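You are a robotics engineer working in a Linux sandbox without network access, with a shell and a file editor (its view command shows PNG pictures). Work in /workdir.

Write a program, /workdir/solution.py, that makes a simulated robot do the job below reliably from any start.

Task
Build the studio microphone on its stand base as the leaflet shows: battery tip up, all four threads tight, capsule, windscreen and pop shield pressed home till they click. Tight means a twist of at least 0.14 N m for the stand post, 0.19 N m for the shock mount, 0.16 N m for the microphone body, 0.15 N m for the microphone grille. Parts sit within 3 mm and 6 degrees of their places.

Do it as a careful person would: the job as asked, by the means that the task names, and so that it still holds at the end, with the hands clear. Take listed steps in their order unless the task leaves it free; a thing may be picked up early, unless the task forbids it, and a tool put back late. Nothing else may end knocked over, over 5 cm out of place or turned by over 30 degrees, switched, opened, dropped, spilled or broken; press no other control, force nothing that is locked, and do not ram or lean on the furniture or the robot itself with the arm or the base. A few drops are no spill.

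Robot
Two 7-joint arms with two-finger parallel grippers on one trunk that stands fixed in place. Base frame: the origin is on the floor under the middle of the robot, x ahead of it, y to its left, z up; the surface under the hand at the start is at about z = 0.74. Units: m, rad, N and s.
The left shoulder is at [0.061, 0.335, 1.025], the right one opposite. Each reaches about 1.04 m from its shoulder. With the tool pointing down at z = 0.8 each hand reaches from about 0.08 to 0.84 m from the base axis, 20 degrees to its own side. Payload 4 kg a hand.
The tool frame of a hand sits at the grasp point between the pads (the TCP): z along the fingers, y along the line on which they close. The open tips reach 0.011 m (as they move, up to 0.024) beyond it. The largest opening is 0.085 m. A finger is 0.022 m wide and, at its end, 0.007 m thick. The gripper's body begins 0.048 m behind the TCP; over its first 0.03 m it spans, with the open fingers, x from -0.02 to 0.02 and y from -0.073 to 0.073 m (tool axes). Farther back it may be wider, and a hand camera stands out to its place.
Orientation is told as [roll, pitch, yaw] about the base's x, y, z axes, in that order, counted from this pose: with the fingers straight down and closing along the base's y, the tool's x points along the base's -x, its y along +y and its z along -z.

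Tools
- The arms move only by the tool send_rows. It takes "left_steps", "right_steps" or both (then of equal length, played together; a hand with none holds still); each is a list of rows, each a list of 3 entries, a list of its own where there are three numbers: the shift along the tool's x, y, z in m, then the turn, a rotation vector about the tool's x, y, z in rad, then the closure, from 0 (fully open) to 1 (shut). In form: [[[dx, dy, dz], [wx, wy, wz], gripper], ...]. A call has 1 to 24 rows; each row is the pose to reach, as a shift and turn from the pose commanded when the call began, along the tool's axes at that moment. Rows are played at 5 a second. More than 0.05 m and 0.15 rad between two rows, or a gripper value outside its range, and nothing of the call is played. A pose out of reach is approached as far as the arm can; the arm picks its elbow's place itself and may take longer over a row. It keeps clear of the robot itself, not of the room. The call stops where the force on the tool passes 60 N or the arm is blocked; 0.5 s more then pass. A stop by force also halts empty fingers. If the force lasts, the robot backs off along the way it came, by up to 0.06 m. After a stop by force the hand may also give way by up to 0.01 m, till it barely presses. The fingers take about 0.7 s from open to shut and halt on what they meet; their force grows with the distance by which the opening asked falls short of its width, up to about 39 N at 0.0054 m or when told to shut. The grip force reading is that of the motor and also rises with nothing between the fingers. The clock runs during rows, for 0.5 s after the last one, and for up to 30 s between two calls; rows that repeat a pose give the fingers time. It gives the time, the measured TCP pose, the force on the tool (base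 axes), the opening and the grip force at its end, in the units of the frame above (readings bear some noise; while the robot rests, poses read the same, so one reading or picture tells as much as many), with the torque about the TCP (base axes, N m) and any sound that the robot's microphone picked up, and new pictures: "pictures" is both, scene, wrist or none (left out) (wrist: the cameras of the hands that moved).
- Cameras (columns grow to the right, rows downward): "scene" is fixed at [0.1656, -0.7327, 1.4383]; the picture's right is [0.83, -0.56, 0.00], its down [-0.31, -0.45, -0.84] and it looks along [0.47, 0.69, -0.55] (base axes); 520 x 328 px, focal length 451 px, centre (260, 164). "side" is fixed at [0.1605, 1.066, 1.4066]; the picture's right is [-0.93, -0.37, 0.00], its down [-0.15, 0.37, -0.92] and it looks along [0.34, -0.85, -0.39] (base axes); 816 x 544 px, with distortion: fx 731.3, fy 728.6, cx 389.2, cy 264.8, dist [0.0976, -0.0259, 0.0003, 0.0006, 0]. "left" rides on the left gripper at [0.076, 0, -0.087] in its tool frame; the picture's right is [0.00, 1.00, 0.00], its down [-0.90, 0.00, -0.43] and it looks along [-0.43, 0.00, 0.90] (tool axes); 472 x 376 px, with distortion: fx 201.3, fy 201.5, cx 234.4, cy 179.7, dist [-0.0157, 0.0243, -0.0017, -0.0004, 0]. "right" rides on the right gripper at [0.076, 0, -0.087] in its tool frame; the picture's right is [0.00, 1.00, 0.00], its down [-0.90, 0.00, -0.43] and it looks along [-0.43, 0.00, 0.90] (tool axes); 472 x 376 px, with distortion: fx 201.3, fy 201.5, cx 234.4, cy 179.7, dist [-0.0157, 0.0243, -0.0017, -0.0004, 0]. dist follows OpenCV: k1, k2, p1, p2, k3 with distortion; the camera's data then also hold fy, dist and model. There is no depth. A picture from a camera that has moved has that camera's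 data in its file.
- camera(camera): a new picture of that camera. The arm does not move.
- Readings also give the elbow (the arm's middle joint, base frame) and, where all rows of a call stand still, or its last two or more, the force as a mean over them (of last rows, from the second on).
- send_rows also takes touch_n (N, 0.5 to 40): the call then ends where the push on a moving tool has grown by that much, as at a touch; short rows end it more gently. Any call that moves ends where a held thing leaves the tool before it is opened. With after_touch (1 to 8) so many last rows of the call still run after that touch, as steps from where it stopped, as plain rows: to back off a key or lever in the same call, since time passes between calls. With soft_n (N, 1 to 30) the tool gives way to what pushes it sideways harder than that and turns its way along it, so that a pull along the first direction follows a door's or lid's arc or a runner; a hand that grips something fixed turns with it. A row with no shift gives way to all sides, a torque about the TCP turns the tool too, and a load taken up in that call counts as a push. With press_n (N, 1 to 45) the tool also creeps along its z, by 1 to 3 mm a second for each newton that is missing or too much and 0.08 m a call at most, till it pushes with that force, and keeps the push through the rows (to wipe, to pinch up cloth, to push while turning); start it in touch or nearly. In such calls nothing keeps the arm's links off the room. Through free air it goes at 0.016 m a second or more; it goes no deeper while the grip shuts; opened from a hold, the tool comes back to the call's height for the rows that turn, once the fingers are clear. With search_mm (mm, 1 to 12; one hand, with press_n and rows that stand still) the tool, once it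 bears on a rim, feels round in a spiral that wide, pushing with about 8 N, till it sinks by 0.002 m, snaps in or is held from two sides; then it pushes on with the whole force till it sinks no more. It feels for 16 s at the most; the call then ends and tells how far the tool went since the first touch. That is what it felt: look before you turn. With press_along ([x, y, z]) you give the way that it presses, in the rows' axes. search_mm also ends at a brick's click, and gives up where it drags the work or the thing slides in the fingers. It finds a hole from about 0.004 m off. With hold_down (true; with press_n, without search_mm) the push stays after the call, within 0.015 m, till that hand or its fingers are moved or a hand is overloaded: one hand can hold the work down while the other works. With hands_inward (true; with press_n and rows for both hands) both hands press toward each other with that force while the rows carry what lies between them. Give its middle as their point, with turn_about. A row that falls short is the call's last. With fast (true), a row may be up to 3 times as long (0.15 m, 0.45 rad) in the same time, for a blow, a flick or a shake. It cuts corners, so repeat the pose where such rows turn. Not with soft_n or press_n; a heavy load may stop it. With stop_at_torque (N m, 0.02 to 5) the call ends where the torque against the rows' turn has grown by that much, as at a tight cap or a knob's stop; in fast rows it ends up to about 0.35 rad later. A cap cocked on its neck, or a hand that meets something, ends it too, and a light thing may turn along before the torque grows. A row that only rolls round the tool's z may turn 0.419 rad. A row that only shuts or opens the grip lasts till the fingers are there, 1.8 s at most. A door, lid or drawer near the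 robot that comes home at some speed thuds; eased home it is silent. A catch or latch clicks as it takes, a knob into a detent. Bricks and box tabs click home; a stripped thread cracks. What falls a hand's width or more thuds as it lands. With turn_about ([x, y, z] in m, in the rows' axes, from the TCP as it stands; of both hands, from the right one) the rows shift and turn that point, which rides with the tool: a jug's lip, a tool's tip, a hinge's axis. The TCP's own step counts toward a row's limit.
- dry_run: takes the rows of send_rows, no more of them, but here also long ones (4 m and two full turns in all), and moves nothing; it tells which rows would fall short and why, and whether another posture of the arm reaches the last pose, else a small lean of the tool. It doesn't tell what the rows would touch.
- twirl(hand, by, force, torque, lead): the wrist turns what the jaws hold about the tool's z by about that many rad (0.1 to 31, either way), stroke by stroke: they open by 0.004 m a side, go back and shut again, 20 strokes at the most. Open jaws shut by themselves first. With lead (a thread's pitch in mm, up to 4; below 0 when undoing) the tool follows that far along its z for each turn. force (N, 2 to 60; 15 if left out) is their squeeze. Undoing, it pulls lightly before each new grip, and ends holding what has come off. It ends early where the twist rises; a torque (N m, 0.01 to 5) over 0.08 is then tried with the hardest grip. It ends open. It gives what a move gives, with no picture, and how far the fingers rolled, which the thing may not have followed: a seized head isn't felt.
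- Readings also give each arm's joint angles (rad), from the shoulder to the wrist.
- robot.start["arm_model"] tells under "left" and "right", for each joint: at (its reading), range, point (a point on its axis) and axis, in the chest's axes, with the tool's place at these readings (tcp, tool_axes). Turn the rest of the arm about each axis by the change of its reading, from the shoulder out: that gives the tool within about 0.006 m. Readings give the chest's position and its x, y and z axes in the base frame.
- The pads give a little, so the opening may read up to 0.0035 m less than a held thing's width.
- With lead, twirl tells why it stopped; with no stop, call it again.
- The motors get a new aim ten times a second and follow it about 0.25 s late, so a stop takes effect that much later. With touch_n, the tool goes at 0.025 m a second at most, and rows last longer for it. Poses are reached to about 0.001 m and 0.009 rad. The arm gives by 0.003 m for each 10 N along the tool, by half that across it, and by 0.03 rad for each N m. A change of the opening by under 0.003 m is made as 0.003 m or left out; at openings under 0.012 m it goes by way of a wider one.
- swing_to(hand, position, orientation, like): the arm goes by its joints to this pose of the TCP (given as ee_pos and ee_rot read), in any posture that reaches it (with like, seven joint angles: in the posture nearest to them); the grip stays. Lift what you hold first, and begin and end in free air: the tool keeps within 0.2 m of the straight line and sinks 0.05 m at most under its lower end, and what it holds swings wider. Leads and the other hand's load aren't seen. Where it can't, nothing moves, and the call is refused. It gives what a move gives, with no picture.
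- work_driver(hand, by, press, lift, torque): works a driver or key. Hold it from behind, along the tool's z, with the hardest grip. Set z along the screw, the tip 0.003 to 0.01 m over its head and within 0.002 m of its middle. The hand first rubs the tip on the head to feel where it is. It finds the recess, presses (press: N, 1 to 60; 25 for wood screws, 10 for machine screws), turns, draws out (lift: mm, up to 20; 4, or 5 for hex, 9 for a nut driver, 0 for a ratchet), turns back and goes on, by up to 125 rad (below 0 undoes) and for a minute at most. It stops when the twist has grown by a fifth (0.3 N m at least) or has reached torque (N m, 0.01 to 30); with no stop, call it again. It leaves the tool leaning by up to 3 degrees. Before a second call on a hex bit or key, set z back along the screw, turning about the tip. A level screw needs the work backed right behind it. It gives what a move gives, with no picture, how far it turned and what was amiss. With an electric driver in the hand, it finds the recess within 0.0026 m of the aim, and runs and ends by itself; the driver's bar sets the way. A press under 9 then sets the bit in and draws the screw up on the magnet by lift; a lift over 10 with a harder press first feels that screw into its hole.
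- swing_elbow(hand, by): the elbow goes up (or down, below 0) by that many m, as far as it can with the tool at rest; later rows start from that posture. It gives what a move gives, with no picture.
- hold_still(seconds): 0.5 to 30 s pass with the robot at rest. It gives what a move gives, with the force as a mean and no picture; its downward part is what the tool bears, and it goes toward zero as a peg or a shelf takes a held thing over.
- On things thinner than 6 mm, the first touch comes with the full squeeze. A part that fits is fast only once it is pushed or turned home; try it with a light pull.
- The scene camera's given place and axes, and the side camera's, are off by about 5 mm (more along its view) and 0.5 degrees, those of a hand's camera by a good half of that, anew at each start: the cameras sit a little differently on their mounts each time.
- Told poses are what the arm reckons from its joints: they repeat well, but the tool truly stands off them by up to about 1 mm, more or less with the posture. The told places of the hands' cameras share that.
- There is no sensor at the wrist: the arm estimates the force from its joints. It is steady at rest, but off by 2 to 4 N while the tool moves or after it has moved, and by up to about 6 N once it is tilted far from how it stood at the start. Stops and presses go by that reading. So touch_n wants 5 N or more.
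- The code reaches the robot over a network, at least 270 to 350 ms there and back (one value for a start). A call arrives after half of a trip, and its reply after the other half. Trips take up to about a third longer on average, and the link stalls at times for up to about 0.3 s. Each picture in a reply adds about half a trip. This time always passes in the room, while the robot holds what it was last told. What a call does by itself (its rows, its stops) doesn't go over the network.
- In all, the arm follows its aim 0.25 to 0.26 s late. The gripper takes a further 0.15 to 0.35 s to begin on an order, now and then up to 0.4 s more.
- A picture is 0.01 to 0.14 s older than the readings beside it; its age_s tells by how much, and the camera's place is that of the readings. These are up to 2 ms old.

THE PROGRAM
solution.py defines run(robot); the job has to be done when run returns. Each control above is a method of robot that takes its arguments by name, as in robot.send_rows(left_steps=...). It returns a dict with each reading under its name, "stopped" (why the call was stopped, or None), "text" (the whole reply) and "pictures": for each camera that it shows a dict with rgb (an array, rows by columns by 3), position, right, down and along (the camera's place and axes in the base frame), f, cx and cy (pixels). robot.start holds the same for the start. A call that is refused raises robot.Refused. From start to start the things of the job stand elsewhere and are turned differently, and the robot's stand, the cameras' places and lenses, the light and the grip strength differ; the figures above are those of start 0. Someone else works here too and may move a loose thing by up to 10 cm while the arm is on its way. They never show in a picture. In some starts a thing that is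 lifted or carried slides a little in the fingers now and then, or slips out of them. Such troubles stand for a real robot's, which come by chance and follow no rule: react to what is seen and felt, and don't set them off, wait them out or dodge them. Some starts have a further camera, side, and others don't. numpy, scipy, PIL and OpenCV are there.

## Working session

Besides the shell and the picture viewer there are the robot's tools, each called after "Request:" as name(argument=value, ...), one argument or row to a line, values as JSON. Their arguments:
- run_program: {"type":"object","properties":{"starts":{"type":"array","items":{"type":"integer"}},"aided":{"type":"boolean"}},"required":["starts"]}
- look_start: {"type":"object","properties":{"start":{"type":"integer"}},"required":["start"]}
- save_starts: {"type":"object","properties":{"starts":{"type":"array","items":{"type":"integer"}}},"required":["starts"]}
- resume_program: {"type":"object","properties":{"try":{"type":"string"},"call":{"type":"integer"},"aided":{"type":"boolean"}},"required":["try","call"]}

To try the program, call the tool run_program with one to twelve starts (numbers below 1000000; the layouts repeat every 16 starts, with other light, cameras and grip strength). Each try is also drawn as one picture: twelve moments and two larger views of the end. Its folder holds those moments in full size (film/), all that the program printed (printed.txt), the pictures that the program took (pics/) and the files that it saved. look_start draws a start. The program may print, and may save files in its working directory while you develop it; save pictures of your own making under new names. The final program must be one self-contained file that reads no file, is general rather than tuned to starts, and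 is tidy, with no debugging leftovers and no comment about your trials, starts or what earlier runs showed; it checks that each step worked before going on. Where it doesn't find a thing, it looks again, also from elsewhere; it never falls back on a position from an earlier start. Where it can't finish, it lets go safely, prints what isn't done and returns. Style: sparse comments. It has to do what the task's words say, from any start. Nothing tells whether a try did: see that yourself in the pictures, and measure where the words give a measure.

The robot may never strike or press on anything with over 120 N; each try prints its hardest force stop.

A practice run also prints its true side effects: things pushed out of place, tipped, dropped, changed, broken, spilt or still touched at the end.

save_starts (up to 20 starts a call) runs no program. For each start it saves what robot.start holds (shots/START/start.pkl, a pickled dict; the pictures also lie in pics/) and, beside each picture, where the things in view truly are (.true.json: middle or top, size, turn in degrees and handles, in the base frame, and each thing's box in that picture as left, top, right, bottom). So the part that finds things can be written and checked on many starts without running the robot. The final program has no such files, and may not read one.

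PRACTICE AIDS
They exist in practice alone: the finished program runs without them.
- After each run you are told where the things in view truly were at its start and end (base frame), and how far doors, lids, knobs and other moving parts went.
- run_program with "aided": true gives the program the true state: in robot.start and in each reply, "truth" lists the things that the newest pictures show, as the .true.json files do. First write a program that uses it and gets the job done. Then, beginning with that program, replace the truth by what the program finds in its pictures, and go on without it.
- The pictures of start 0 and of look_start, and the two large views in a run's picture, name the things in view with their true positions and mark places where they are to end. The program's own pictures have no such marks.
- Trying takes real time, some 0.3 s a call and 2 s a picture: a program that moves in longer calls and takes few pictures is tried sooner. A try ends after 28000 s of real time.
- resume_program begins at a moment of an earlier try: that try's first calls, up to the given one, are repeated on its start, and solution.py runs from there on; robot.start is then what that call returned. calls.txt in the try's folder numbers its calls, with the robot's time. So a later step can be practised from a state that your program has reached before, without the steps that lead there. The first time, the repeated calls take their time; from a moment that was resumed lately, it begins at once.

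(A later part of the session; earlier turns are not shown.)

Request:
run_program(
  starts=[1000,1001,1002,1003,1004,1005,1006,1007,1008,1009,1010,1011],
)

```text
start 1000: the program ran to its end; ended at 2003 s after 683 calls; force stops 0; side effects: none; picture: runs/057_start1000/film.png
truly, at the start (base frame, m): stand base middle [0.506, -0.111, 0.768], turned -11.0 degrees; microphone battery middle [0.503, -0.351, 0.765], turned 132.0 degrees; stand post middle [0.556, 0.05, 0.763], turned -60.0 degrees; shock mount middle [0.509, 0.134, 0.769], turned -43.0 degrees; microphone body middle [0.704, -0.123, 0.774], turned -161.0 degrees; microphone capsule middle [0.59, -0.355, 0.765], turned -118.0 degrees; microphone grille middle [0.616, -0.232, 0.774], turned 170.0 degrees; foam windscreen middle [0.696, -0.33, 0.779], turned 7.0 degrees; pop shield middle [0.616, 0.111, 0.861], turned -87.0 degrees; blue plug middle [0.554, 0.347, 0.747], turned -90.0 degrees; tuner box middle [0.433, -0.528, 0.749], turned -3.0 degrees; blue plug middle [0.554, 0.387, 0.747], turned -90.0 degrees; plectrum tin middle [0.328, -0.53, 0.748], turned -84.0 degrees; album middle [0.548, -0.555, 0.748], turned -95.0 degrees; yellow plug middle [0.539, 0.431, 0.747], turned -90.0 degrees
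truly, at the end (base frame, m): stand base middle [0.38, -0.047, 0.758], turned 27.0 degrees; microphone battery middle [0.38, -0.048, 0.892], turned 131.0 degrees; stand post middle [0.38, -0.047, 0.792], turned 111.0 degrees; shock mount middle [0.38, -0.047, 0.825], turned -126.0 degrees; microphone body middle [0.38, -0.047, 0.864], turned 79.0 degrees; microphone capsule middle [0.38, -0.047, 0.92], turned 144.0 degrees; microphone grille middle [0.38, -0.047, 0.923], turned -16.0 degrees; foam windscreen middle [0.38, -0.047, 0.934], turned 3.0 degrees; pop shield middle [0.404, -0.095, 0.865], turned 26.0 degrees; patch bay middle [0.586, 0.645, 0.766], turned -90.0 degrees; album middle [0.548, -0.555, 0.748], turned -95.0 degrees; mailer left back ear middle [0.51, -0.7, 0.741], turned to 0.0 degrees (shut 90.0, open 0.0); yellow plug middle [0.539, 0.471, 0.747], turned -90.0 degrees; tuner box middle [0.433, -0.528, 0.749], turned -3.0 degrees; mailer left inner wall middle [0.413, -0.626, 0.741], turned to 0.0 degrees (shut 90.0, open 0.0); mailer left lid wing middle [0.609, -0.714, 0.741], turned to 0.0 degrees (shut 90.0, open 0.0)
truly, parts that move: mailer left back ear turns from 90 (shut) to 0 (open) degrees: 0 at the start, 0 to 0 on the way, 0 at the end; mailer left inner wall turns from 90 (shut) to 0 (open) degrees: 0 at the start, 0 to 0 on the way, 0 at the end; mailer left lid wing turns from 90 (shut) to 0 (open) degrees: 0 at the start, 0 to 0 on the way, 0 at the end; mailer left wall top turns from 90 (shut) to 0 (open) degrees: 0 at the start, 0 to 0 on the way, 0 at the end; mailer left outer wall turns from 90 (shut) to 0 (open) degrees: 0 at the start, 0 to 0 on the way, 0 at the end; mailer back wall turns from 90 (shut) to 0 (open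) degrees: -0 at the start, -0 to -0 on the way, -0 at the end
the pop shield slipped out of the fingers

start 1001: the program ran to its end; ended at 2396 s after 873 calls; force stops 0; side effects: none; picture: runs/057_start1001/film.png
truly, at the start (base frame, m): stand base middle [0.615, -0.172, 0.77], turned 102.0 degrees; microphone battery middle [0.43, -0.393, 0.747], turned 90.0 degrees; stand post middle [0.444, -0.146, 0.758], turned 147.0 degrees; shock mount middle [0.466, 0.059, 0.769], turned -168.0 degrees; microphone body middle [0.651, 0.013, 0.774], turned -19.0 degrees; microphone capsule middle [0.665, -0.32, 0.765], turned -158.0 degrees; microphone grille middle [0.479, -0.337, 0.774], turned -113.0 degrees; foam windscreen middle [0.599, -0.404, 0.779], turned -146.0 degrees; pop shield middle [0.584, 0.085, 0.861], turned -90.0 degrees; blue plug middle [0.504, 0.297, 0.747], turned -90.0 degrees; leaflet middle [0.808, -0.141, 0.885], turned -90.0 degrees; blue patch lead middle [0.624, 0.317, 0.743]; blue plug middle [0.504, 0.337, 0.747], turned -90.0 degrees; microphone board middle [0.724, -0.142, 0.754], turned -90.0 degrees
truly, at the end (base frame, m): stand base middle [0.334, -0.044, 0.758], turned 42.0 degrees; microphone battery middle [0.334, -0.044, 0.892], turned -90.0 degrees; stand post middle [0.334, -0.044, 0.792], turned 11.0 degrees; shock mount middle [0.334, -0.044, 0.825], turned 153.0 degrees; microphone body middle [0.334, -0.044, 0.864], turned -90.0 degrees; microphone capsule middle [0.334, -0.044, 0.92], turned -130.0 degrees; microphone grille middle [0.334, -0.044, 0.923], turned 9.0 degrees; foam windscreen middle [0.334, -0.044, 0.934], turned -121.0 degrees; pop shield middle [0.37, -0.083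, 0.865], turned 44.0 degrees; patch bay middle [0.536, 0.595, 0.766], turned -90.0 degrees; album middle [0.498, -0.605, 0.748], turned -95.0 degrees; green plug middle [0.662, 0.503, 0.747], turned 0.0 degrees; tuner box middle [0.383, -0.578, 0.749], turned -3.0 degrees; mailer left lid wing middle [0.559, -0.764, 0.741], turned to 0.0 degrees (shut 90.0, open 0.0); mailer left back ear middle [0.46, -0.75, 0.741], turned to 0.0 degrees (shut 90.0, open 0.0); yellow plug middle [0.489, 0.421, 0.747], turned -90.0 degrees
truly, parts that move: mailer left lid wing turns from 90 (shut) to 0 (open) degrees: 0 at the start, 0 to 0 on the way, 0 at the end; mailer left back ear turns from 90 (shut) to 0 (open) degrees: 0 at the start, 0 to 0 on the way, 0 at the end; mailer left inner wall turns from 90 (shut) to 0 (open) degrees: 0 at the start, 0 to 0 on the way, 0 at the end; mailer left wall top turns from 90 (shut) to 0 (open) degrees: 0 at the start, 0 to 0 on the way, 0 at the end; mailer left outer wall turns from 90 (shut) to 0 (open) degrees: 0 at the start, 0 to 0 on the way, 0 at the end
the body slipped out of the fingers
the capsule slipped out of the fingers
the pop shield slipped out of the fingers

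start 1002: the program ran to its end; ended at 1816 s after 619 calls; force stops 0; side effects: none; picture: runs/057_start1002/film.png
truly, at the start (base frame, m): stand base middle [0.535, -0.015, 0.77], turned -89.0 degrees; microphone battery middle [0.47, -0.277, 0.777], turned 0.0 degrees; stand post middle [0.464, 0.078, 0.763], turned -83.0 degrees; shock mount middle [0.507, 0.253, 0.769], turned -22.0 degrees; microphone body middle [0.645, 0.207, 0.774], turned -24.0 degrees; microphone capsule middle [0.592, -0.316, 0.753], turned -85.0 degrees; microphone grille middle [0.451, -0.169, 0.773], turned -179.0 degrees; foam windscreen middle [0.57, -0.179, 0.779], turned -172.0 degrees; pop shield middle [0.569, 0.214, 0.861], turned -89.0 degrees; blue plug middle [0.504, 0.397, 0.747], turned -90.0 degrees; blue plug middle [0.504, 0.437, 0.747], turned -90.0 degrees
truly, at the end (base frame, m): stand base middle [0.325, -0.043, 0.758], turned 28.0 degrees; microphone battery middle [0.325, -0.043, 0.892], turned 3.0 degrees; stand post middle [0.325, -0.043, 0.792], turned -148.0 degrees; shock mount middle [0.325, -0.043, 0.825], turned -131.0 degrees; microphone body middle [0.325, -0.043, 0.864], turned 107.0 degrees; microphone capsule middle [0.325, -0.043, 0.92], turned 148.0 degrees; microphone grille middle [0.325, -0.043, 0.923], turned 42.0 degrees; foam windscreen middle [0.325, -0.043, 0.934], turned -144.0 degrees; pop shield middle [0.35, -0.09, 0.865], turned 27.0 degrees; patch bay middle [0.536, 0.695, 0.766], turned -90.0 degrees; yellow plug middle [0.489, 0.521, 0.747], turned -90.0 degrees; mailer left lid wing middle [0.559, -0.664, 0.741], turned to 0.0 degrees (shut 90.0, open 0.0); album middle [0.498, -0.505, 0.748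], turned -95.0 degrees; mailer left back ear middle [0.46, -0.65, 0.741], turned to 0.0 degrees (shut 90.0, open 0.0); green plug middle [0.662, 0.603, 0.747], turned 0.0 degrees; yellow plug middle [0.489, 0.481, 0.747], turned -90.0 degrees
truly, parts that move: mailer left lid wing turns from 90 (shut) to 0 (open) degrees: 0 at the start, 0 to 0 on the way, 0 at the end; mailer left back ear turns from 90 (shut) to 0 (open) degrees: 0 at the start, 0 to 0 on the way, 0 at the end; mailer left wall top turns from 90 (shut) to 0 (open) degrees: 0 at the start, 0 to 0 on the way, 0 at the end; mailer left inner wall turns from 90 (shut) to 0 (open) degrees: 0 at the start, 0 to 0 on the way, 0 at the end; mailer left outer wall turns from 90 (shut) to 0 (open) degrees: 0 at the start, 0 to 0 on the way, 0 at the end
the pop shield slipped out of the fingers

start 1003: the program ran to its end; ended at 2097 s after 742 calls; force stops 0; side effects: none; picture: runs/057_start1003/film.png
truly, at the start (base frame, m): stand base middle [0.532, -0.114, 0.77], turned 166.0 degrees; microphone battery middle [0.718, -0.37, 0.777], turned 80.0 degrees; stand post middle [0.494, 0.153, 0.751], turned 168.0 degrees; shock mount middle [0.574, 0.109, 0.769], turned 38.0 degrees; microphone body middle [0.704, -0.063, 0.774], turned -31.0 degrees; microphone capsule middle [0.662, -0.379, 0.765], turned 118.0 degrees; microphone grille middle [0.638, -0.283, 0.774], turned 93.0 degrees; foam windscreen middle [0.714, -0.192, 0.779], turned 113.0 degrees; pop shield middle [0.637, 0.12, 0.861], turned -90.0 degrees
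truly, at the end (base frame, m): stand base middle [0.389, -0.047, 0.758], turned 32.0 degrees; microphone battery middle [0.389, -0.047, 0.892], turned 73.0 degrees; stand post middle [0.389, -0.047, 0.792], turned 6.0 degrees; shock mount middle [0.389, -0.047, 0.825], turned -37.0 degrees; microphone body middle [0.389, -0.047, 0.864], turned 0.0 degrees; microphone capsule middle [0.389, -0.047, 0.92], turned 69.0 degrees; microphone grille middle [0.389, -0.047, 0.923], turned 60.0 degrees; foam windscreen middle [0.389, -0.047, 0.934], turned 116.0 degrees; pop shield middle [0.417, -0.092, 0.865], turned 31.0 degrees; patch bay middle [0.586, 0.595, 0.766], turned -90.0 degrees; album middle [0.548, -0.605, 0.748], turned -95.0 degrees; tuner box middle [0.433, -0.578, 0.749], turned -3.0 degrees; mailer left inner wall middle [0.413, -0.676, 0.741], turned to 0.0 degrees (shut 90.0, open 0.0); mailer left back ear middle [0.51, -0.75, 0.741], turned to 0.0 degrees (shut 90.0, open 0.0); mailer left wall top middle [0.413, -0.71, 0.741], turned to 0.0 degrees (shut 90.0, open 0.0); yellow plug middle [0.539, 0.421, 0.747], turned -90.0 degrees
truly, parts that move: mailer left inner wall turns from 90 (shut) to 0 (open) degrees: 0 at the start, 0 to 0 on the way, 0 at the end; mailer left back ear turns from 90 (shut) to 0 (open) degrees: 0 at the start, 0 to 0 on the way, 0 at the end; mailer left wall top turns from 90 (shut) to 0 (open) degrees: 0 at the start, 0 to 0 on the way, 0 at the end; mailer left lid wing turns from 90 (shut) to 0 (open) degrees: 0 at the start, 0 to 0 on the way, 0 at the end; mailer left outer wall turns from 90 (shut) to 0 (open) degrees: 0 at the start, 0 to 0 on the way, 0 at the end
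the capsule slipped out of the fingers
the grille slipped out of the fingers
the grille is not home yet
the pop shield slipped out of the fingers

start 1004: the program ran to its end; ended at 2218 s after 789 calls; force stops 0; side effects: none; picture: runs/057_start1004/film.png
truly, at the start (base frame, m): stand base middle [0.619, 0.064, 0.77], turned 97.0 degrees; microphone battery middle [0.586, -0.187, 0.777], turned 127.0 degrees; stand post middle [0.569, 0.246, 0.763], turned -171.0 degrees; shock mount middle [0.754, 0.153, 0.769], turned -51.0 degrees; microphone body middle [0.755, 0.037, 0.774], turned 64.0 degrees; microphone capsule middle [0.646, -0.168, 0.765], turned 90.0 degrees; microphone grille middle [0.731, -0.066, 0.774], turned -162.0 degrees; foam windscreen middle [0.737, -0.207, 0.779], turned 83.0 degrees; pop shield middle [0.676, 0.278, 0.861], turned -89.0 degrees; blue plug middle [0.604, 0.447, 0.747], turned -90.0 degrees; blue plug middle [0.604, 0.487, 0.747], turned -90.0 degrees; yellow plug middle [0.589, 0.531, 0.747], turned -90.0 degrees
truly, at the end (base frame, m): stand base middle [0.436, -0.038, 0.758], turned 43.0 degrees; microphone battery middle [0.435, -0.038, 0.892], turned 114.0 degrees; stand post middle [0.436, -0.038, 0.792], turned -32.0 degrees; shock mount middle [0.436, -0.038, 0.825], turned -30.0 degrees; microphone body middle [0.436, -0.038, 0.864], turned 15.0 degrees; microphone capsule middle [0.436, -0.038, 0.92], turned 119.0 degrees; microphone grille middle [0.436, -0.038, 0.923], turned -143.0 degrees; foam windscreen middle [0.436, -0.038, 0.934], turned 118.0 degrees; pop shield middle [0.472, -0.077, 0.865], turned 44.0 degrees; yellow plug middle [0.589, 0.571, 0.747],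 turned -90.0 degrees; mailer left back ear middle [0.56, -0.6, 0.741], turned to 0.0 degrees (shut 90.0, open 0.0); yellow plug middle [0.589, 0.531, 0.747], turned -90.0 degrees; mailer left outer wall middle [0.463, -0.595, 0.741], turned to 0.0 degrees (shut 90.0, open 0.0); mailer left wall top middle [0.463, -0.56, 0.741], turned to 0.0 degrees (shut 90.0, open 0.0); mailer left inner wall middle [0.463, -0.526, 0.741], turned to 0.0 degrees (shut 90.0, open 0.0); patch bay middle [0.636, 0.745, 0.766], turned -90.0 degrees
truly, parts that move: mailer left back ear turns from 90 (shut) to 0 (open) degrees: 0 at the start, 0 to 0 on the way, 0 at the end; mailer left outer wall turns from 90 (shut) to 0 (open) degrees: 0 at the start, 0 to 0 on the way, 0 at the end; mailer left wall top turns from 90 (shut) to 0 (open) degrees: 0 at the start, 0 to 0 on the way, 0 at the end; mailer left inner wall turns from 90 (shut) to 0 (open) degrees: 0 at the start, 0 to 0 on the way, 0 at the end; mailer left lid wing turns from 90 (shut) to 0 (open) degrees: 0 at the start, 0 to 0 on the way, 0 at the end; mailer back wall turns from 90 (shut) to 0 (open) degrees: -0 at the start, -0 to -0 on the way, -0 at the end
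the post slipped out of the fingers
the body slipped out of the fingers
the body slipped out of the fingers
the pop shield slipped out of the fingers

start 1005: the program ran to its end; ended at 2420 s after 892 calls; force stops 0; side effects: none; picture: runs/057_start1005/film.png
truly, at the start (base frame, m): stand base middle [0.519, 0.185, 0.767], turned 147.0 degrees; microphone battery middle [0.503, -0.125, 0.777], turned -17.0 degrees; stand post middle [0.69, -0.17, 0.763], turned 36.0 degrees; shock mount middle [0.707, -0.034, 0.769], turned -95.0 degrees; microphone body middle [0.624, -0.012, 0.774], turned 7.0 degrees; microphone capsule middle [0.687, -0.269, 0.765], turned -115.0 degrees; microphone grille middle [0.614, -0.226, 0.78], turned -93.0 degrees; foam windscreen middle [0.526, -0.364, 0.779], turned -109.0 degrees; pop shield middle [0.639, 0.131, 0.861], turned -93.0 degrees
truly, at the end (base frame, m): stand base middle [0.385, -0.027, 0.758], turned 31.0 degrees; microphone battery middle [0.385, -0.027, 0.892], turned 19.0 degrees; stand post middle [0.385, -0.027, 0.792], turned 90.0 degrees; shock mount middle [0.385, -0.027, 0.825], turned 177.0 degrees; microphone body middle [0.385, -0.027, 0.864], turned 81.0 degrees; microphone capsule middle [0.385, -0.027, 0.92], turned 118.0 degrees; microphone grille middle [0.215, 0.039, 0.067], turned 84.0 degrees; foam windscreen middle [0.526, -0.364, 0.779], turned -109.0 degrees; pop shield middle [0.637, 0.131, 0.861], turned -93.0 degrees; patch bay middle [0.586, 0.645, 0.766], turned -90.0 degrees; album middle [0.548, -0.555, 0.748], turned -95.0 degrees; mailer left back ear middle [0.51, -0.7, 0.741], turned to 0.0 degrees (shut 90.0, open 0.0); tuner box middle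 [0.433, -0.528, 0.749], turned -3.0 degrees; yellow plug middle [0.539, 0.471, 0.747], turned -90.0 degrees; mailer left inner wall middle [0.413, -0.626, 0.741], turned to 0.0 degrees (shut 90.0, open 0.0); mailer left lid wing middle [0.609, -0.714, 0.741], turned to 0.0 degrees (shut 90.0, open 0.0)
truly, parts that move: mailer left back ear turns from 90 (shut) to 0 (open) degrees: 0 at the start, 0 to 0 on the way, 0 at the end; mailer left inner wall turns from 90 (shut) to 0 (open) degrees: 0 at the start, 0 to 0 on the way, 0 at the end; mailer left lid wing turns from 90 (shut) to 0 (open) degrees: 0 at the start, 0 to 0 on the way, 0 at the end; mailer left wall top turns from 90 (shut) to 0 (open) degrees: 0 at the start, 0 to 0 on the way, 0 at the end; mailer left outer wall turns from 90 (shut) to 0 (open) degrees: 0 at the start, 0 to 0 on the way, 0 at the end
the grille slipped out of the fingers
the grille did not stay on
the grille was not found
the grille was not found
the grille was not found
the grille was not found
the grille was not found
Not fitted: grille, windscreen, pop shield

start 1006: the program ran to its end; ended at 5109 s after 1896 calls; force stops 0; side effects: mc body on the floor; picture: runs/057_start1006/film.png
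truly, at the start (base frame, m): stand base middle [0.685, -0.067, 0.77], turned 176.0 degrees; microphone battery middle [0.57, -0.305, 0.777], turned -24.0 degrees; stand post middle [0.709, 0.066, 0.763], turned -136.0 degrees; shock mount middle [0.717, 0.216, 0.769], turned 85.0 degrees; microphone body middle [0.573, 0.158, 0.774], turned 0.0 degrees; microphone capsule middle [0.569, -0.231, 0.765], turned -179.0 degrees; microphone grille middle [0.644, -0.244, 0.774], turned 154.0 degrees; foam windscreen middle [0.694, -0.314, 0.779], turned 86.0 degrees; pop shield middle [0.653, 0.166, 0.861], turned -85.0 degrees; blue plug middle [0.604, 0.397, 0.747], turned -90.0 degrees
truly, at the end (base frame, m): stand base middle [0.44, -0.041, 0.758], turned 47.0 degrees; microphone battery middle [0.57, -0.305, 0.777], turned -24.0 degrees; stand post middle [0.44, -0.041, 0.792], turned 111.0 degrees; shock mount middle [0.44, -0.041, 0.825], turned 2.0 degrees; microphone body middle [0.333, -0.031, 0.022], turned 55.0 degrees; microphone capsule middle [0.569, -0.231, 0.765], turned -179.0 degrees; microphone grille middle [0.644, -0.244, 0.774], turned -23.0 degrees; foam windscreen middle [0.694, -0.314, 0.779], turned 86.0 degrees; pop shield middle [0.65, 0.165, 0.861], turned -85.0 degrees; patch bay middle [0.636, 0.695, 0.766], turned -90.0 degrees; mailer left back ear middle [0.56, -0.65, 0.741], turned to 0.0 degrees (shut 90.0, open 0.0); yellow plug middle [0.589, 0.521, 0.747], turned -90.0 degrees; mailer left wall top middle [0.463, -0.61, 0.741], turned to 0.0 degrees (shut 90.0, open 0.0); mailer left inner wall middle [0.463, -0.576, 0.741], turned to 0.0 degrees (shut 90.0, open 0.0); album middle [0.598, -0.505, 0.748], turned -95.0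 degrees; mailer left outer wall middle [0.463, -0.645, 0.741], turned to 0.0 degrees (shut 90.0, open 0.0)
truly, parts that move: mailer left back ear turns from 90 (shut) to 0 (open) degrees: 0 at the start, 0 to 0 on the way, 0 at the end; mailer left wall top turns from 90 (shut) to 0 (open) degrees: 0 at the start, 0 to 0 on the way, 0 at the end; mailer left inner wall turns from 90 (shut) to 0 (open) degrees: 0 at the start, 0 to 0 on the way, 0 at the end; mailer left outer wall turns from 90 (shut) to 0 (open) degrees: 0 at the start, 0 to 0 on the way, 0 at the end; mailer left lid wing turns from 90 (shut) to 0 (open) degrees: 0 at the start, 0 to 0 on the way, 0 at the end; mailer left front ear turns from 90 (shut) to 0 (open) degrees: -0 at the start, -0 to -0 on the way, -0 at the end; mailer front wall turns from 90 (shut) to 0 (open) degrees: 0 at the start, 0 to 0 on the way, 0 at the end; mailer right front ear turns from 90 (shut) to 0 (open) degrees: -0 at the start, -0 to -0 on the way, -0 at the end
the post slipped out of the fingers
the post did not stay on
the body slipped out of the fingers
the body did not stay on
the body is no longer where it was
the body is no longer where it was
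the body could not be made out
the fingers did not close on the body
the body could not be made out
the fingers did not close on the body
the body could not be made out
the fingers did not close on the body
the body could not be made out
the body is no longer where it was
the body could not be made out
Not fitted: body, battery, capsule, grille, windscreen, pop shield

start 1007: the program ran to its end; ended at 2068 s after 710 calls; force stops 0; side effects: none; picture: runs/057_start1007/film.png
truly, at the start (base frame, m): stand base middle [0.644, 0.075, 0.77], turned -89.0 degrees; microphone battery middle [0.562, -0.039, 0.777], turned -6.0 degrees; stand post middle [0.539, 0.201, 0.758], turned 150.0 degrees; shock mount middle [0.602, 0.271, 0.769], turned 9.0 degrees; microphone body middle [0.75, -0.069, 0.774], turned -170.0 degrees; microphone capsule middle [0.622, -0.042, 0.765], turned -174.0 degrees; microphone grille middle [0.676, -0.054, 0.78], turned -89.0 degrees; foam windscreen middle [0.541, -0.195, 0.774], turned -117.0 degrees; pop shield middle [0.678, 0.304, 0.861], turned -89.0 degrees
truly, at the end (base frame, m): stand base middle [0.44, 0.047, 0.758], turned 47.0 degrees; microphone battery middle [0.439, 0.047, 0.892], turned -10.0 degrees; stand post middle [0.44, 0.047, 0.792], turned 76.0 degrees; shock mount middle [0.44, 0.047, 0.825], turned -57.0 degrees; microphone body middle [0.44, 0.047, 0.864], turned -127.0 degrees; microphone capsule middle [0.44, 0.047, 0.92], turned -110.0 degrees; microphone grille middle [0.44, 0.047, 0.923], turned -180.0 degrees; foam windscreen middle [0.44, 0.047, 0.934], turned -164.0 degrees; pop shield middle [0.478, 0.011, 0.865], turned 45.0 degrees; yellow plug middle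 [0.589, 0.581, 0.747], turned -90.0 degrees; yellow plug middle [0.589, 0.621, 0.747], turned -90.0 degrees; mailer left back ear middle [0.56, -0.55, 0.741], turned to 0.0 degrees (shut 90.0, open 0.0); blue plug middle [0.604, 0.537, 0.747], turned -90.0 degrees; mailer back wall middle [0.561, -0.685, 0.741], turned to -0.0 degrees (shut 90.0, open 0.0); mailer left outer wall middle [0.463, -0.545, 0.741], turned to 0.0 degrees (shut 90.0, open 0.0); blue plug middle [0.604, 0.497, 0.747], turned -90.0 degrees
truly, parts that move: mailer left back ear turns from 90 (shut) to 0 (open) degrees: 0 at the start, 0 to 0 on the way, 0 at the end; mailer back wall turns from 90 (shut) to 0 (open) degrees: -0 at the start, -0 to -0 on the way, -0 at the end; mailer left outer wall turns from 90 (shut) to 0 (open) degrees: 0 at the start, 0 to 0 on the way, 0 at the end; mailer left wall top turns from 90 (shut) to 0 (open) degrees: 0 at the start, 0 to 0 on the way, 0 at the end; mailer left lid wing turns from 90 (shut) to 0 (open) degrees: 0 at the start, 0 to 0 on the way, 0 at the end; mailer lid turns from 90 (shut) to 0 (open) degrees: -0 at the start, -0 to -0 on the way, -0 at the end; mailer left inner wall turns from 90 (shut) to 0 (open) degrees: 0 at the start, 0 to 0 on the way, 0 at the end
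the battery slipped out of the fingers
the pop shield slipped out of the fingers
the pop shield is no longer where it was

start 1008: the program ran to its end; ended at 2164 s after 776 calls; force stops 0; side effects: none; picture: runs/057_start1008/film.png
truly, at the start (base frame, m): stand base middle [0.546, 0.046, 0.766], turned 112.0 degrees; microphone battery middle [0.737, 0.116, 0.777], turned -111.0 degrees; stand post middle [0.628, -0.08, 0.763], turned -160.0 degrees; shock mount middle [0.741, -0.02, 0.769], turned -29.0 degrees; microphone body middle [0.74, 0.229, 0.774], turned -103.0 degrees; microphone capsule middle [0.745, -0.155, 0.765], turned 79.0 degrees; microphone grille middle [0.776, -0.377, 0.762], turned 82.0 degrees; foam windscreen middle [0.643, -0.208, 0.779], turned -98.0 degrees; pop shield middle [0.687, 0.266, 0.861], turned -89.0 degrees
truly, at the end (base frame, m): stand base middle [0.442, -0.046, 0.758], turned 43.0 degrees; microphone battery middle [0.442, -0.046, 0.892], turned -57.0 degrees; stand post middle [0.442, -0.046, 0.792], turned -123.0 degrees; shock mount middle [0.442, -0.046, 0.825], turned -35.0 degrees; microphone body middle [0.442, -0.046, 0.864], turned 43.0 degrees; microphone capsule middle [0.442, -0.046, 0.92], turned 125.0 degrees; microphone grille middle [0.442, -0.046, 0.923], turned -91.0 degrees; foam windscreen middle [0.442, -0.046, 0.934], turned -127.0 degrees; pop shield middle [0.478, -0.085, 0.865], turned 40.0 degrees; yellow plug middle [0.589, 0.581, 0.747], turned -90.0 degrees; yellow plug middle [0.589, 0.621, 0.747], turned -90.0 degrees; mailer left back ear middle [0.56, -0.55, 0.741], turned to 0.0 degrees (shut 90.0, open 0.0); blue plug middle [0.604, 0.537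, 0.747], turned -90.0 degrees; mailer back wall middle [0.561, -0.685, 0.741], turned to -0.0 degrees (shut 90.0, open 0.0); mailer left outer wall middle [0.463, -0.545, 0.741], turned to 0.0 degrees (shut 90.0, open 0.0); blue plug middle [0.604, 0.497, 0.747], turned -90.0 degrees
truly, parts that move: mailer left back ear turns from 90 (shut) to 0 (open) degrees: 0 at the start, 0 to 0 on the way, 0 at the end; mailer back wall turns from 90 (shut) to 0 (open) degrees: -0 at the start, -0 to -0 on the way, -0 at the end; mailer left outer wall turns from 90 (shut) to 0 (open) degrees: 0 at the start, 0 to 0 on the way, 0 at the end; mailer left wall top turns from 90 (shut) to 0 (open) degrees: 0 at the start, 0 to 0 on the way, 0 at the end; mailer left lid wing turns from 90 (shut) to 0 (open) degrees: 0 at the start, 0 to 0 on the way, 0 at the end; mailer lid turns from 90 (shut) to 0 (open) degrees: -0 at the start, -0 to -0 on the way, -0 at the end; mailer left inner wall turns from 90 (shut) to 0 (open) degrees: 0 at the start, 0 to 0 on the way, 0 at the end; mailer tuck flap turns from 90 (shut) to 0 (open) degrees: -0 at the start, -0 to -0 on the way, -0 at the end
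the post slipped out of the fingers
the post slipped out of the fingers
the pop shield slipped out of the fingers

start 1009: the program ran to its end; ended at 2517 s after 887 calls; force stops 0; side effects: none; picture: runs/057_start1009/film.png
truly, at the start (base frame, m): stand base middle [0.439, -0.067, 0.766], turned 90.0 degrees; microphone battery middle [0.634, -0.224, 0.777], turned -107.0 degrees; stand post middle [0.487, -0.21, 0.763], turned -105.0 degrees; shock mount middle [0.656, 0.231, 0.769], turned -46.0 degrees; microphone body middle [0.644, 0.14, 0.774], turned 38.0 degrees; microphone capsule middle [0.59, -0.054, 0.765], turned -100.0 degrees; microphone grille middle [0.611, -0.134, 0.774], turned 131.0 degrees; foam windscreen middle [0.532, -0.301, 0.779], turned -5.0 degrees; pop shield middle [0.576, 0.184, 0.861], turned -91.0 degrees; tuner box middle [0.383, -0.478, 0.749], turned -3.0 degrees; microphone board middle [0.709, -0.048, 0.754], turned -91.0 degrees; leaflet middle [0.793, -0.05, 0.885], turned -91.0 degrees
truly, at the end (base frame, m): stand base middle [0.344, -0.036, 0.758], turned 44.0 degrees; microphone battery middle [0.345, -0.036, 0.892], turned -114.0 degrees; stand post middle [0.344, -0.036, 0.792], turned -143.0 degrees; shock mount middle [0.344, -0.036, 0.825], turned -62.0 degrees; microphone body middle [0.344, -0.036, 0.864], turned -138.0 degrees; microphone capsule middle [0.344, -0.036, 0.92], turned 149.0 degrees; microphone grille middle [0.344, -0.036, 0.923], turned 65.0 degrees; foam windscreen middle [0.344, -0.036, 0.934], turned -8.0 degrees; pop shield middle [0.381, -0.074, 0.865], turned 44.0 degrees; patch bay middle [0.536, 0.695, 0.766], turned -90.0 degrees; mailer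 left lid wing middle [0.559, -0.664, 0.741], turned to 0.0 degrees (shut 90.0, open 0.0); yellow plug middle [0.489, 0.521, 0.747], turned -90.0 degrees; album middle [0.498, -0.505, 0.748], turned -95.0 degrees; mailer left back ear middle [0.46, -0.65, 0.741], turned to 0.0 degrees (shut 90.0, open 0.0); green plug middle [0.662, 0.603, 0.747], turned 0.0 degrees; yellow plug middle [0.489, 0.481, 0.747], turned -90.0 degrees
truly, parts that move: mailer left lid wing turns from 90 (shut) to 0 (open) degrees: 0 at the start, 0 to 0 on the way, 0 at the end; mailer left back ear turns from 90 (shut) to 0 (open) degrees: 0 at the start, 0 to 0 on the way, 0 at the end; mailer left wall top turns from 90 (shut) to 0 (open) degrees: 0 at the start, 0 to 0 on the way, 0 at the end; mailer left inner wall turns from 90 (shut) to 0 (open) degrees: 0 at the start, 0 to 0 on the way, 0 at the end; mailer left outer wall turns from 90 (shut) to 0 (open) degrees: 0 at the start, 0 to 0 on the way, 0 at the end
the body slipped out of the fingers
the pop shield slipped out of the fingers
the pop shield is no longer where it was

start 1010: the program ran to its end; ended at 2113 s after 732 calls; force stops 0; side effects: none; picture: runs/057_start1010/film.png
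truly, at the start (base frame, m): stand base middle [0.635, -0.015, 0.77], turned -90.0 degrees; microphone battery middle [0.761, -0.122, 0.777], turned -109.0 degrees; stand post middle [0.736, 0.133, 0.763], turned -93.0 degrees; shock mount middle [0.571, 0.149, 0.769], turned -117.0 degrees; microphone body middle [0.756, 0.207, 0.774], turned -149.0 degrees; microphone capsule middle [0.74, -0.258, 0.765], turned -145.0 degrees; microphone grille middle [0.677, -0.126, 0.774], turned -56.0 degrees; foam windscreen middle [0.556, -0.292, 0.776], turned -7.0 degrees; pop shield middle [0.673, 0.213, 0.861], turned -90.0 degrees; blue plug middle [0.604, 0.397, 0.747], turned -90.0 degrees; blue plug middle [0.604, 0.437, 0.747], turned -90.0 degrees; yellow plug middle [0.589, 0.481, 0.747], turned -90.0 degrees; yellow plug middle [0.589, 0.521, 0.747], turned -90.0 degrees
truly, at the end (base frame, m): stand base middle [0.425, -0.038, 0.758], turned 26.0 degrees; microphone battery middle [0.426, -0.038, 0.892], turned -118.0 degrees; stand post middle [0.425, -0.038, 0.792], turned 36.0 degrees; shock mount middle [0.425, -0.038, 0.825], turned 162.0 degrees; microphone body middle [0.425, -0.038, 0.864], turned -127.0 degrees; microphone capsule middle [0.425, -0.038, 0.92], turned 127.0 degrees; microphone grille middle [0.425, -0.038, 0.923], turned 149.0 degrees; foam windscreen middle [0.425, -0.038, 0.934], turned -1.0 degrees; pop shield middle [0.449, -0.086, 0.865], turned 27.0 degrees; patch bay middle [0.636, 0.695, 0.766], turned -90.0 degrees; mailer left back ear middle [0.56, -0.65, 0.741], turned to 0.0 degrees (shut 90.0, open 0.0); mailer left wall top middle [0.463, -0.61, 0.741], turned to 0.0 degrees (shut 90.0, open 0.0); yellow plug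 middle [0.589, 0.521, 0.747], turned -90.0 degrees; mailer left inner wall middle [0.463, -0.576, 0.741], turned to 0.0 degrees (shut 90.0, open 0.0); album middle [0.598, -0.505, 0.748], turned -95.0 degrees; mailer left outer wall middle [0.463, -0.645, 0.741], turned to 0.0 degrees (shut 90.0, open 0.0)
truly, parts that move: mailer left back ear turns from 90 (shut) to 0 (open) degrees: 0 at the start, 0 to 0 on the way, 0 at the end; mailer left wall top turns from 90 (shut) to 0 (open) degrees: 0 at the start, 0 to 0 on the way, 0 at the end; mailer left inner wall turns from 90 (shut) to 0 (open) degrees: 0 at the start, 0 to 0 on the way, 0 at the end; mailer left outer wall turns from 90 (shut) to 0 (open) degrees: 0 at the start, 0 to 0 on the way, 0 at the end; mailer left lid wing turns from 90 (shut) to 0 (open) degrees: 0 at the start, 0 to 0 on the way, 0 at the end; mailer left front ear turns from 90 (shut) to 0 (open) degrees: -0 at the start, -0 to -0 on the way, -0 at the end
the capsule slipped out of the fingers
the pop shield slipped out of the fingers

start 1011: the program ran to its end; ended at 1329 s after 530 calls; force stops 0; side effects: mc post on the floor; picture: runs/057_start1011/film.png
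truly, at the start (base frame, m): stand base middle [0.524, -0.137, 0.77], turned 110.0 degrees; microphone battery middle [0.652, -0.279, 0.777], turned -73.0 degrees; stand post middle [0.664, -0.06, 0.763], turned -143.0 degrees; shock mount middle [0.469, 0.096, 0.769], turned 177.0 degrees; microphone body middle [0.668, 0.032, 0.774], turned 67.0 degrees; microphone capsule middle [0.534, -0.382, 0.765], turned -171.0 degrees; microphone grille middle [0.332, -0.364, 0.762], turned -21.0 degrees; foam windscreen middle [0.621, -0.371, 0.779], turned -112.0 degrees; pop shield middle [0.593, 0.082, 0.861], turned -91.0 degrees; blue plug middle [0.504, 0.297, 0.747], turned -90.0 degrees
truly, at the end (base frame, m): stand base middle [0.343, -0.04, 0.758], turned 50.0 degrees; microphone battery middle [0.652, -0.279, 0.777], turned -73.0 degrees; stand post middle [0.151, -0.225, 0.011], turned 91.0 degrees; shock mount middle [0.469, 0.096, 0.769], turned 177.0 degrees; microphone body middle [0.668, 0.032, 0.774], turned 67.0 degrees; microphone capsule middle [0.534, -0.382, 0.765], turned -171.0 degrees; microphone grille middle [0.332, -0.364, 0.762], turned -21.0 degrees; foam windscreen middle [0.621, -0.371, 0.779], turned -112.0 degrees; pop shield middle [0.592, 0.082, 0.861], turned -91.0 degrees; patch bay middle [0.536, 0.595, 0.766], turned -90.0 degrees; album middle [0.498, -0.605, 0.748], turned -95.0 degrees; green plug middle [0.662, 0.503, 0.747], turned 0.0 degrees; tuner box middle [0.383, -0.578, 0.749], turned -3.0 degrees; mailer left lid wing middle [0.559, -0.764, 0.741], turned to 0.0 degrees (shut 90.0, open 0.0); mailer left back ear middle [0.46, -0.75, 0.741], turned to 0.0 degrees (shut 90.0, open 0.0); yellow plug middle [0.489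, 0.421, 0.747], turned -90.0 degrees
truly, parts that move: mailer left lid wing turns from 90 (shut) to 0 (open) degrees: 0 at the start, 0 to 0 on the way, 0 at the end; mailer left back ear turns from 90 (shut) to 0 (open) degrees: 0 at the start, 0 to 0 on the way, 0 at the end; mailer left inner wall turns from 90 (shut) to 0 (open) degrees: 0 at the start, 0 to 0 on the way, 0 at the end; mailer left wall top turns from 90 (shut) to 0 (open) degrees: 0 at the start, 0 to 0 on the way, 0 at the end; mailer left outer wall turns from 90 (shut) to 0 (open) degrees: 0 at the start, 0 to 0 on the way, 0 at the end
the post slipped out of the fingers
the post did not stay on
the post was not found
the post was not found
the post was not found
the post was not found
the post was not found
Not fitted: post, shock mount, body, battery, capsule, grille, windscreen, pop shield
```

```bash
cd /workdir; ls; ls dev src runs | head -120; diff -r src /tmp/src_056 && echo same; wc -l src/*.py; cat dev/mk.sh
```

```text
__pycache__
dev
pics
runs
shots
solution.py
src
start0
surv
dev:
B.pkl
__pycache__
_sol.py
bcrop.py
bench.py
board0.py
bshow.py
dims.py
ed.py
extra_drop.py
extra_knock.py
extra_sweep.py
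extra_wander.py
fit0.pkl
fit1.pkl
fit10.pkl
fit11.pkl
fit12.pkl
fit13.pkl
fit14.pkl
fit15.pkl
fit2.pkl
fit3.pkl
fit4.pkl
fit5.pkl
fit6.pkl
fit7.pkl
fit8.pkl
fit9.pkl
hook.py
jumps.py
lab0.pkl
lab1.pkl
lab10.pkl
lab11.pkl
lab12.pkl
lab13.pkl
lab14.pkl
lab15.pkl
lab2.pkl
lab3.pkl
lab4.pkl
lab5.pkl
lab6.pkl
lab7.pkl
lab8.pkl
lab9.pkl
label.py
mat0.pkl
mat1.pkl
mat10.pkl
mat11.pkl
mat12.pkl
mat13.pkl
mat14.pkl
mat15.pkl
mat2.pkl
mat3.pkl
mat4.pkl
mat5.pkl
mat6.pkl
mat7.pkl
mat8.pkl
mat9.pkl
mdbg.py
mk.sh
mock.py
mont.py
moves.py
mshow.py
p1.py
samples.pkl
sl.py
t1.py
t10.py
t11.py
t12.py
t13.py
t14.py
t15.py
t2.py
t3.py
t4.py
t5.py
t6.py
t7.py
t8.py
t9.py
train.py
vlib.py
xlib.py

runs:
002_start0
003_start0
004_start0
005_start10
006_start10
007_start10
008_start10
009_start10
010_start10
011_start10
012_start10
013_start10
014_start10
015_start10
016_start10
017_start10
018_start0
018_start1
018_start2
018_start3
018_start4
018_start5
018_start6
018_start7
019_start10
019_start11
same
  284 src/1_model.py
   37 src/2_colours.py
  181 src/3_vision.py
  304 src/4_scene.py
  160 src/5_arm.py
  278 src/6_plan.py
  489 src/7_job.py
 1733 total
#!/bin/bash
# mk.sh [clean | state.pkl]
cd /workdir; cat src/[0-9]*.py > solution.py
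if [ "$1" != clean ]; then echo -e "\nRESUME='$1'" >> solution.py; cat dev/hook.py >> solution.py; [ -f dev/extra.py ] && cat dev/extra.py >> solution.py; fi
python3 -m py_compile solution.py && wc -l solution.py
```

```bash
cd /workdir; ls -d runs/057* ; for d in runs/057*; do echo "== $d"; ls $d | head -30; done 2>/dev/null | head -80
```

```text
runs/057_start1000
runs/057_start1001
runs/057_start1002
runs/057_start1003
runs/057_start1004
runs/057_start1005
runs/057_start1006
runs/057_start1007
runs/057_start1008
runs/057_start1009
runs/057_start1010
runs/057_start1011
== runs/057_start1000
calls.txt
film
film.png
log.txt
looks.pkl
pics
printed.txt
solution.py
state000.pkl
state180.pkl
state262.pkl
state344.pkl
state382.pkl
state441.pkl
state527.pkl
state564.pkl
state591.pkl
== runs/057_start1001
calls.txt
film
film.png
log.txt
looks.pkl
pics
printed.txt
solution.py
state000.pkl
state156.pkl
state241.pkl
state312.pkl
state421.pkl
state499.pkl
state547.pkl
state631.pkl
state719.pkl
state776.pkl
state800.pkl
== runs/057_start1002
calls.txt
film
film.png
log.txt
looks.pkl
pics
printed.txt
solution.py
state000.pkl
state155.pkl
state238.pkl
state322.pkl
state359.pkl
state423.pkl
state501.pkl
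state540.pkl
state565.pkl
== runs/057_start1003
calls.txt
film
film.png
log.txt
looks.pkl
pics
printed.txt
solution.py
state000.pkl
state187.pkl
state270.pkl
state363.pkl
state401.pkl
state452.pkl
state530.pkl
state624.pkl
state663.pkl
state689.pkl
== runs/057_start1004
calls.txt
film
film.png
log.txt
```

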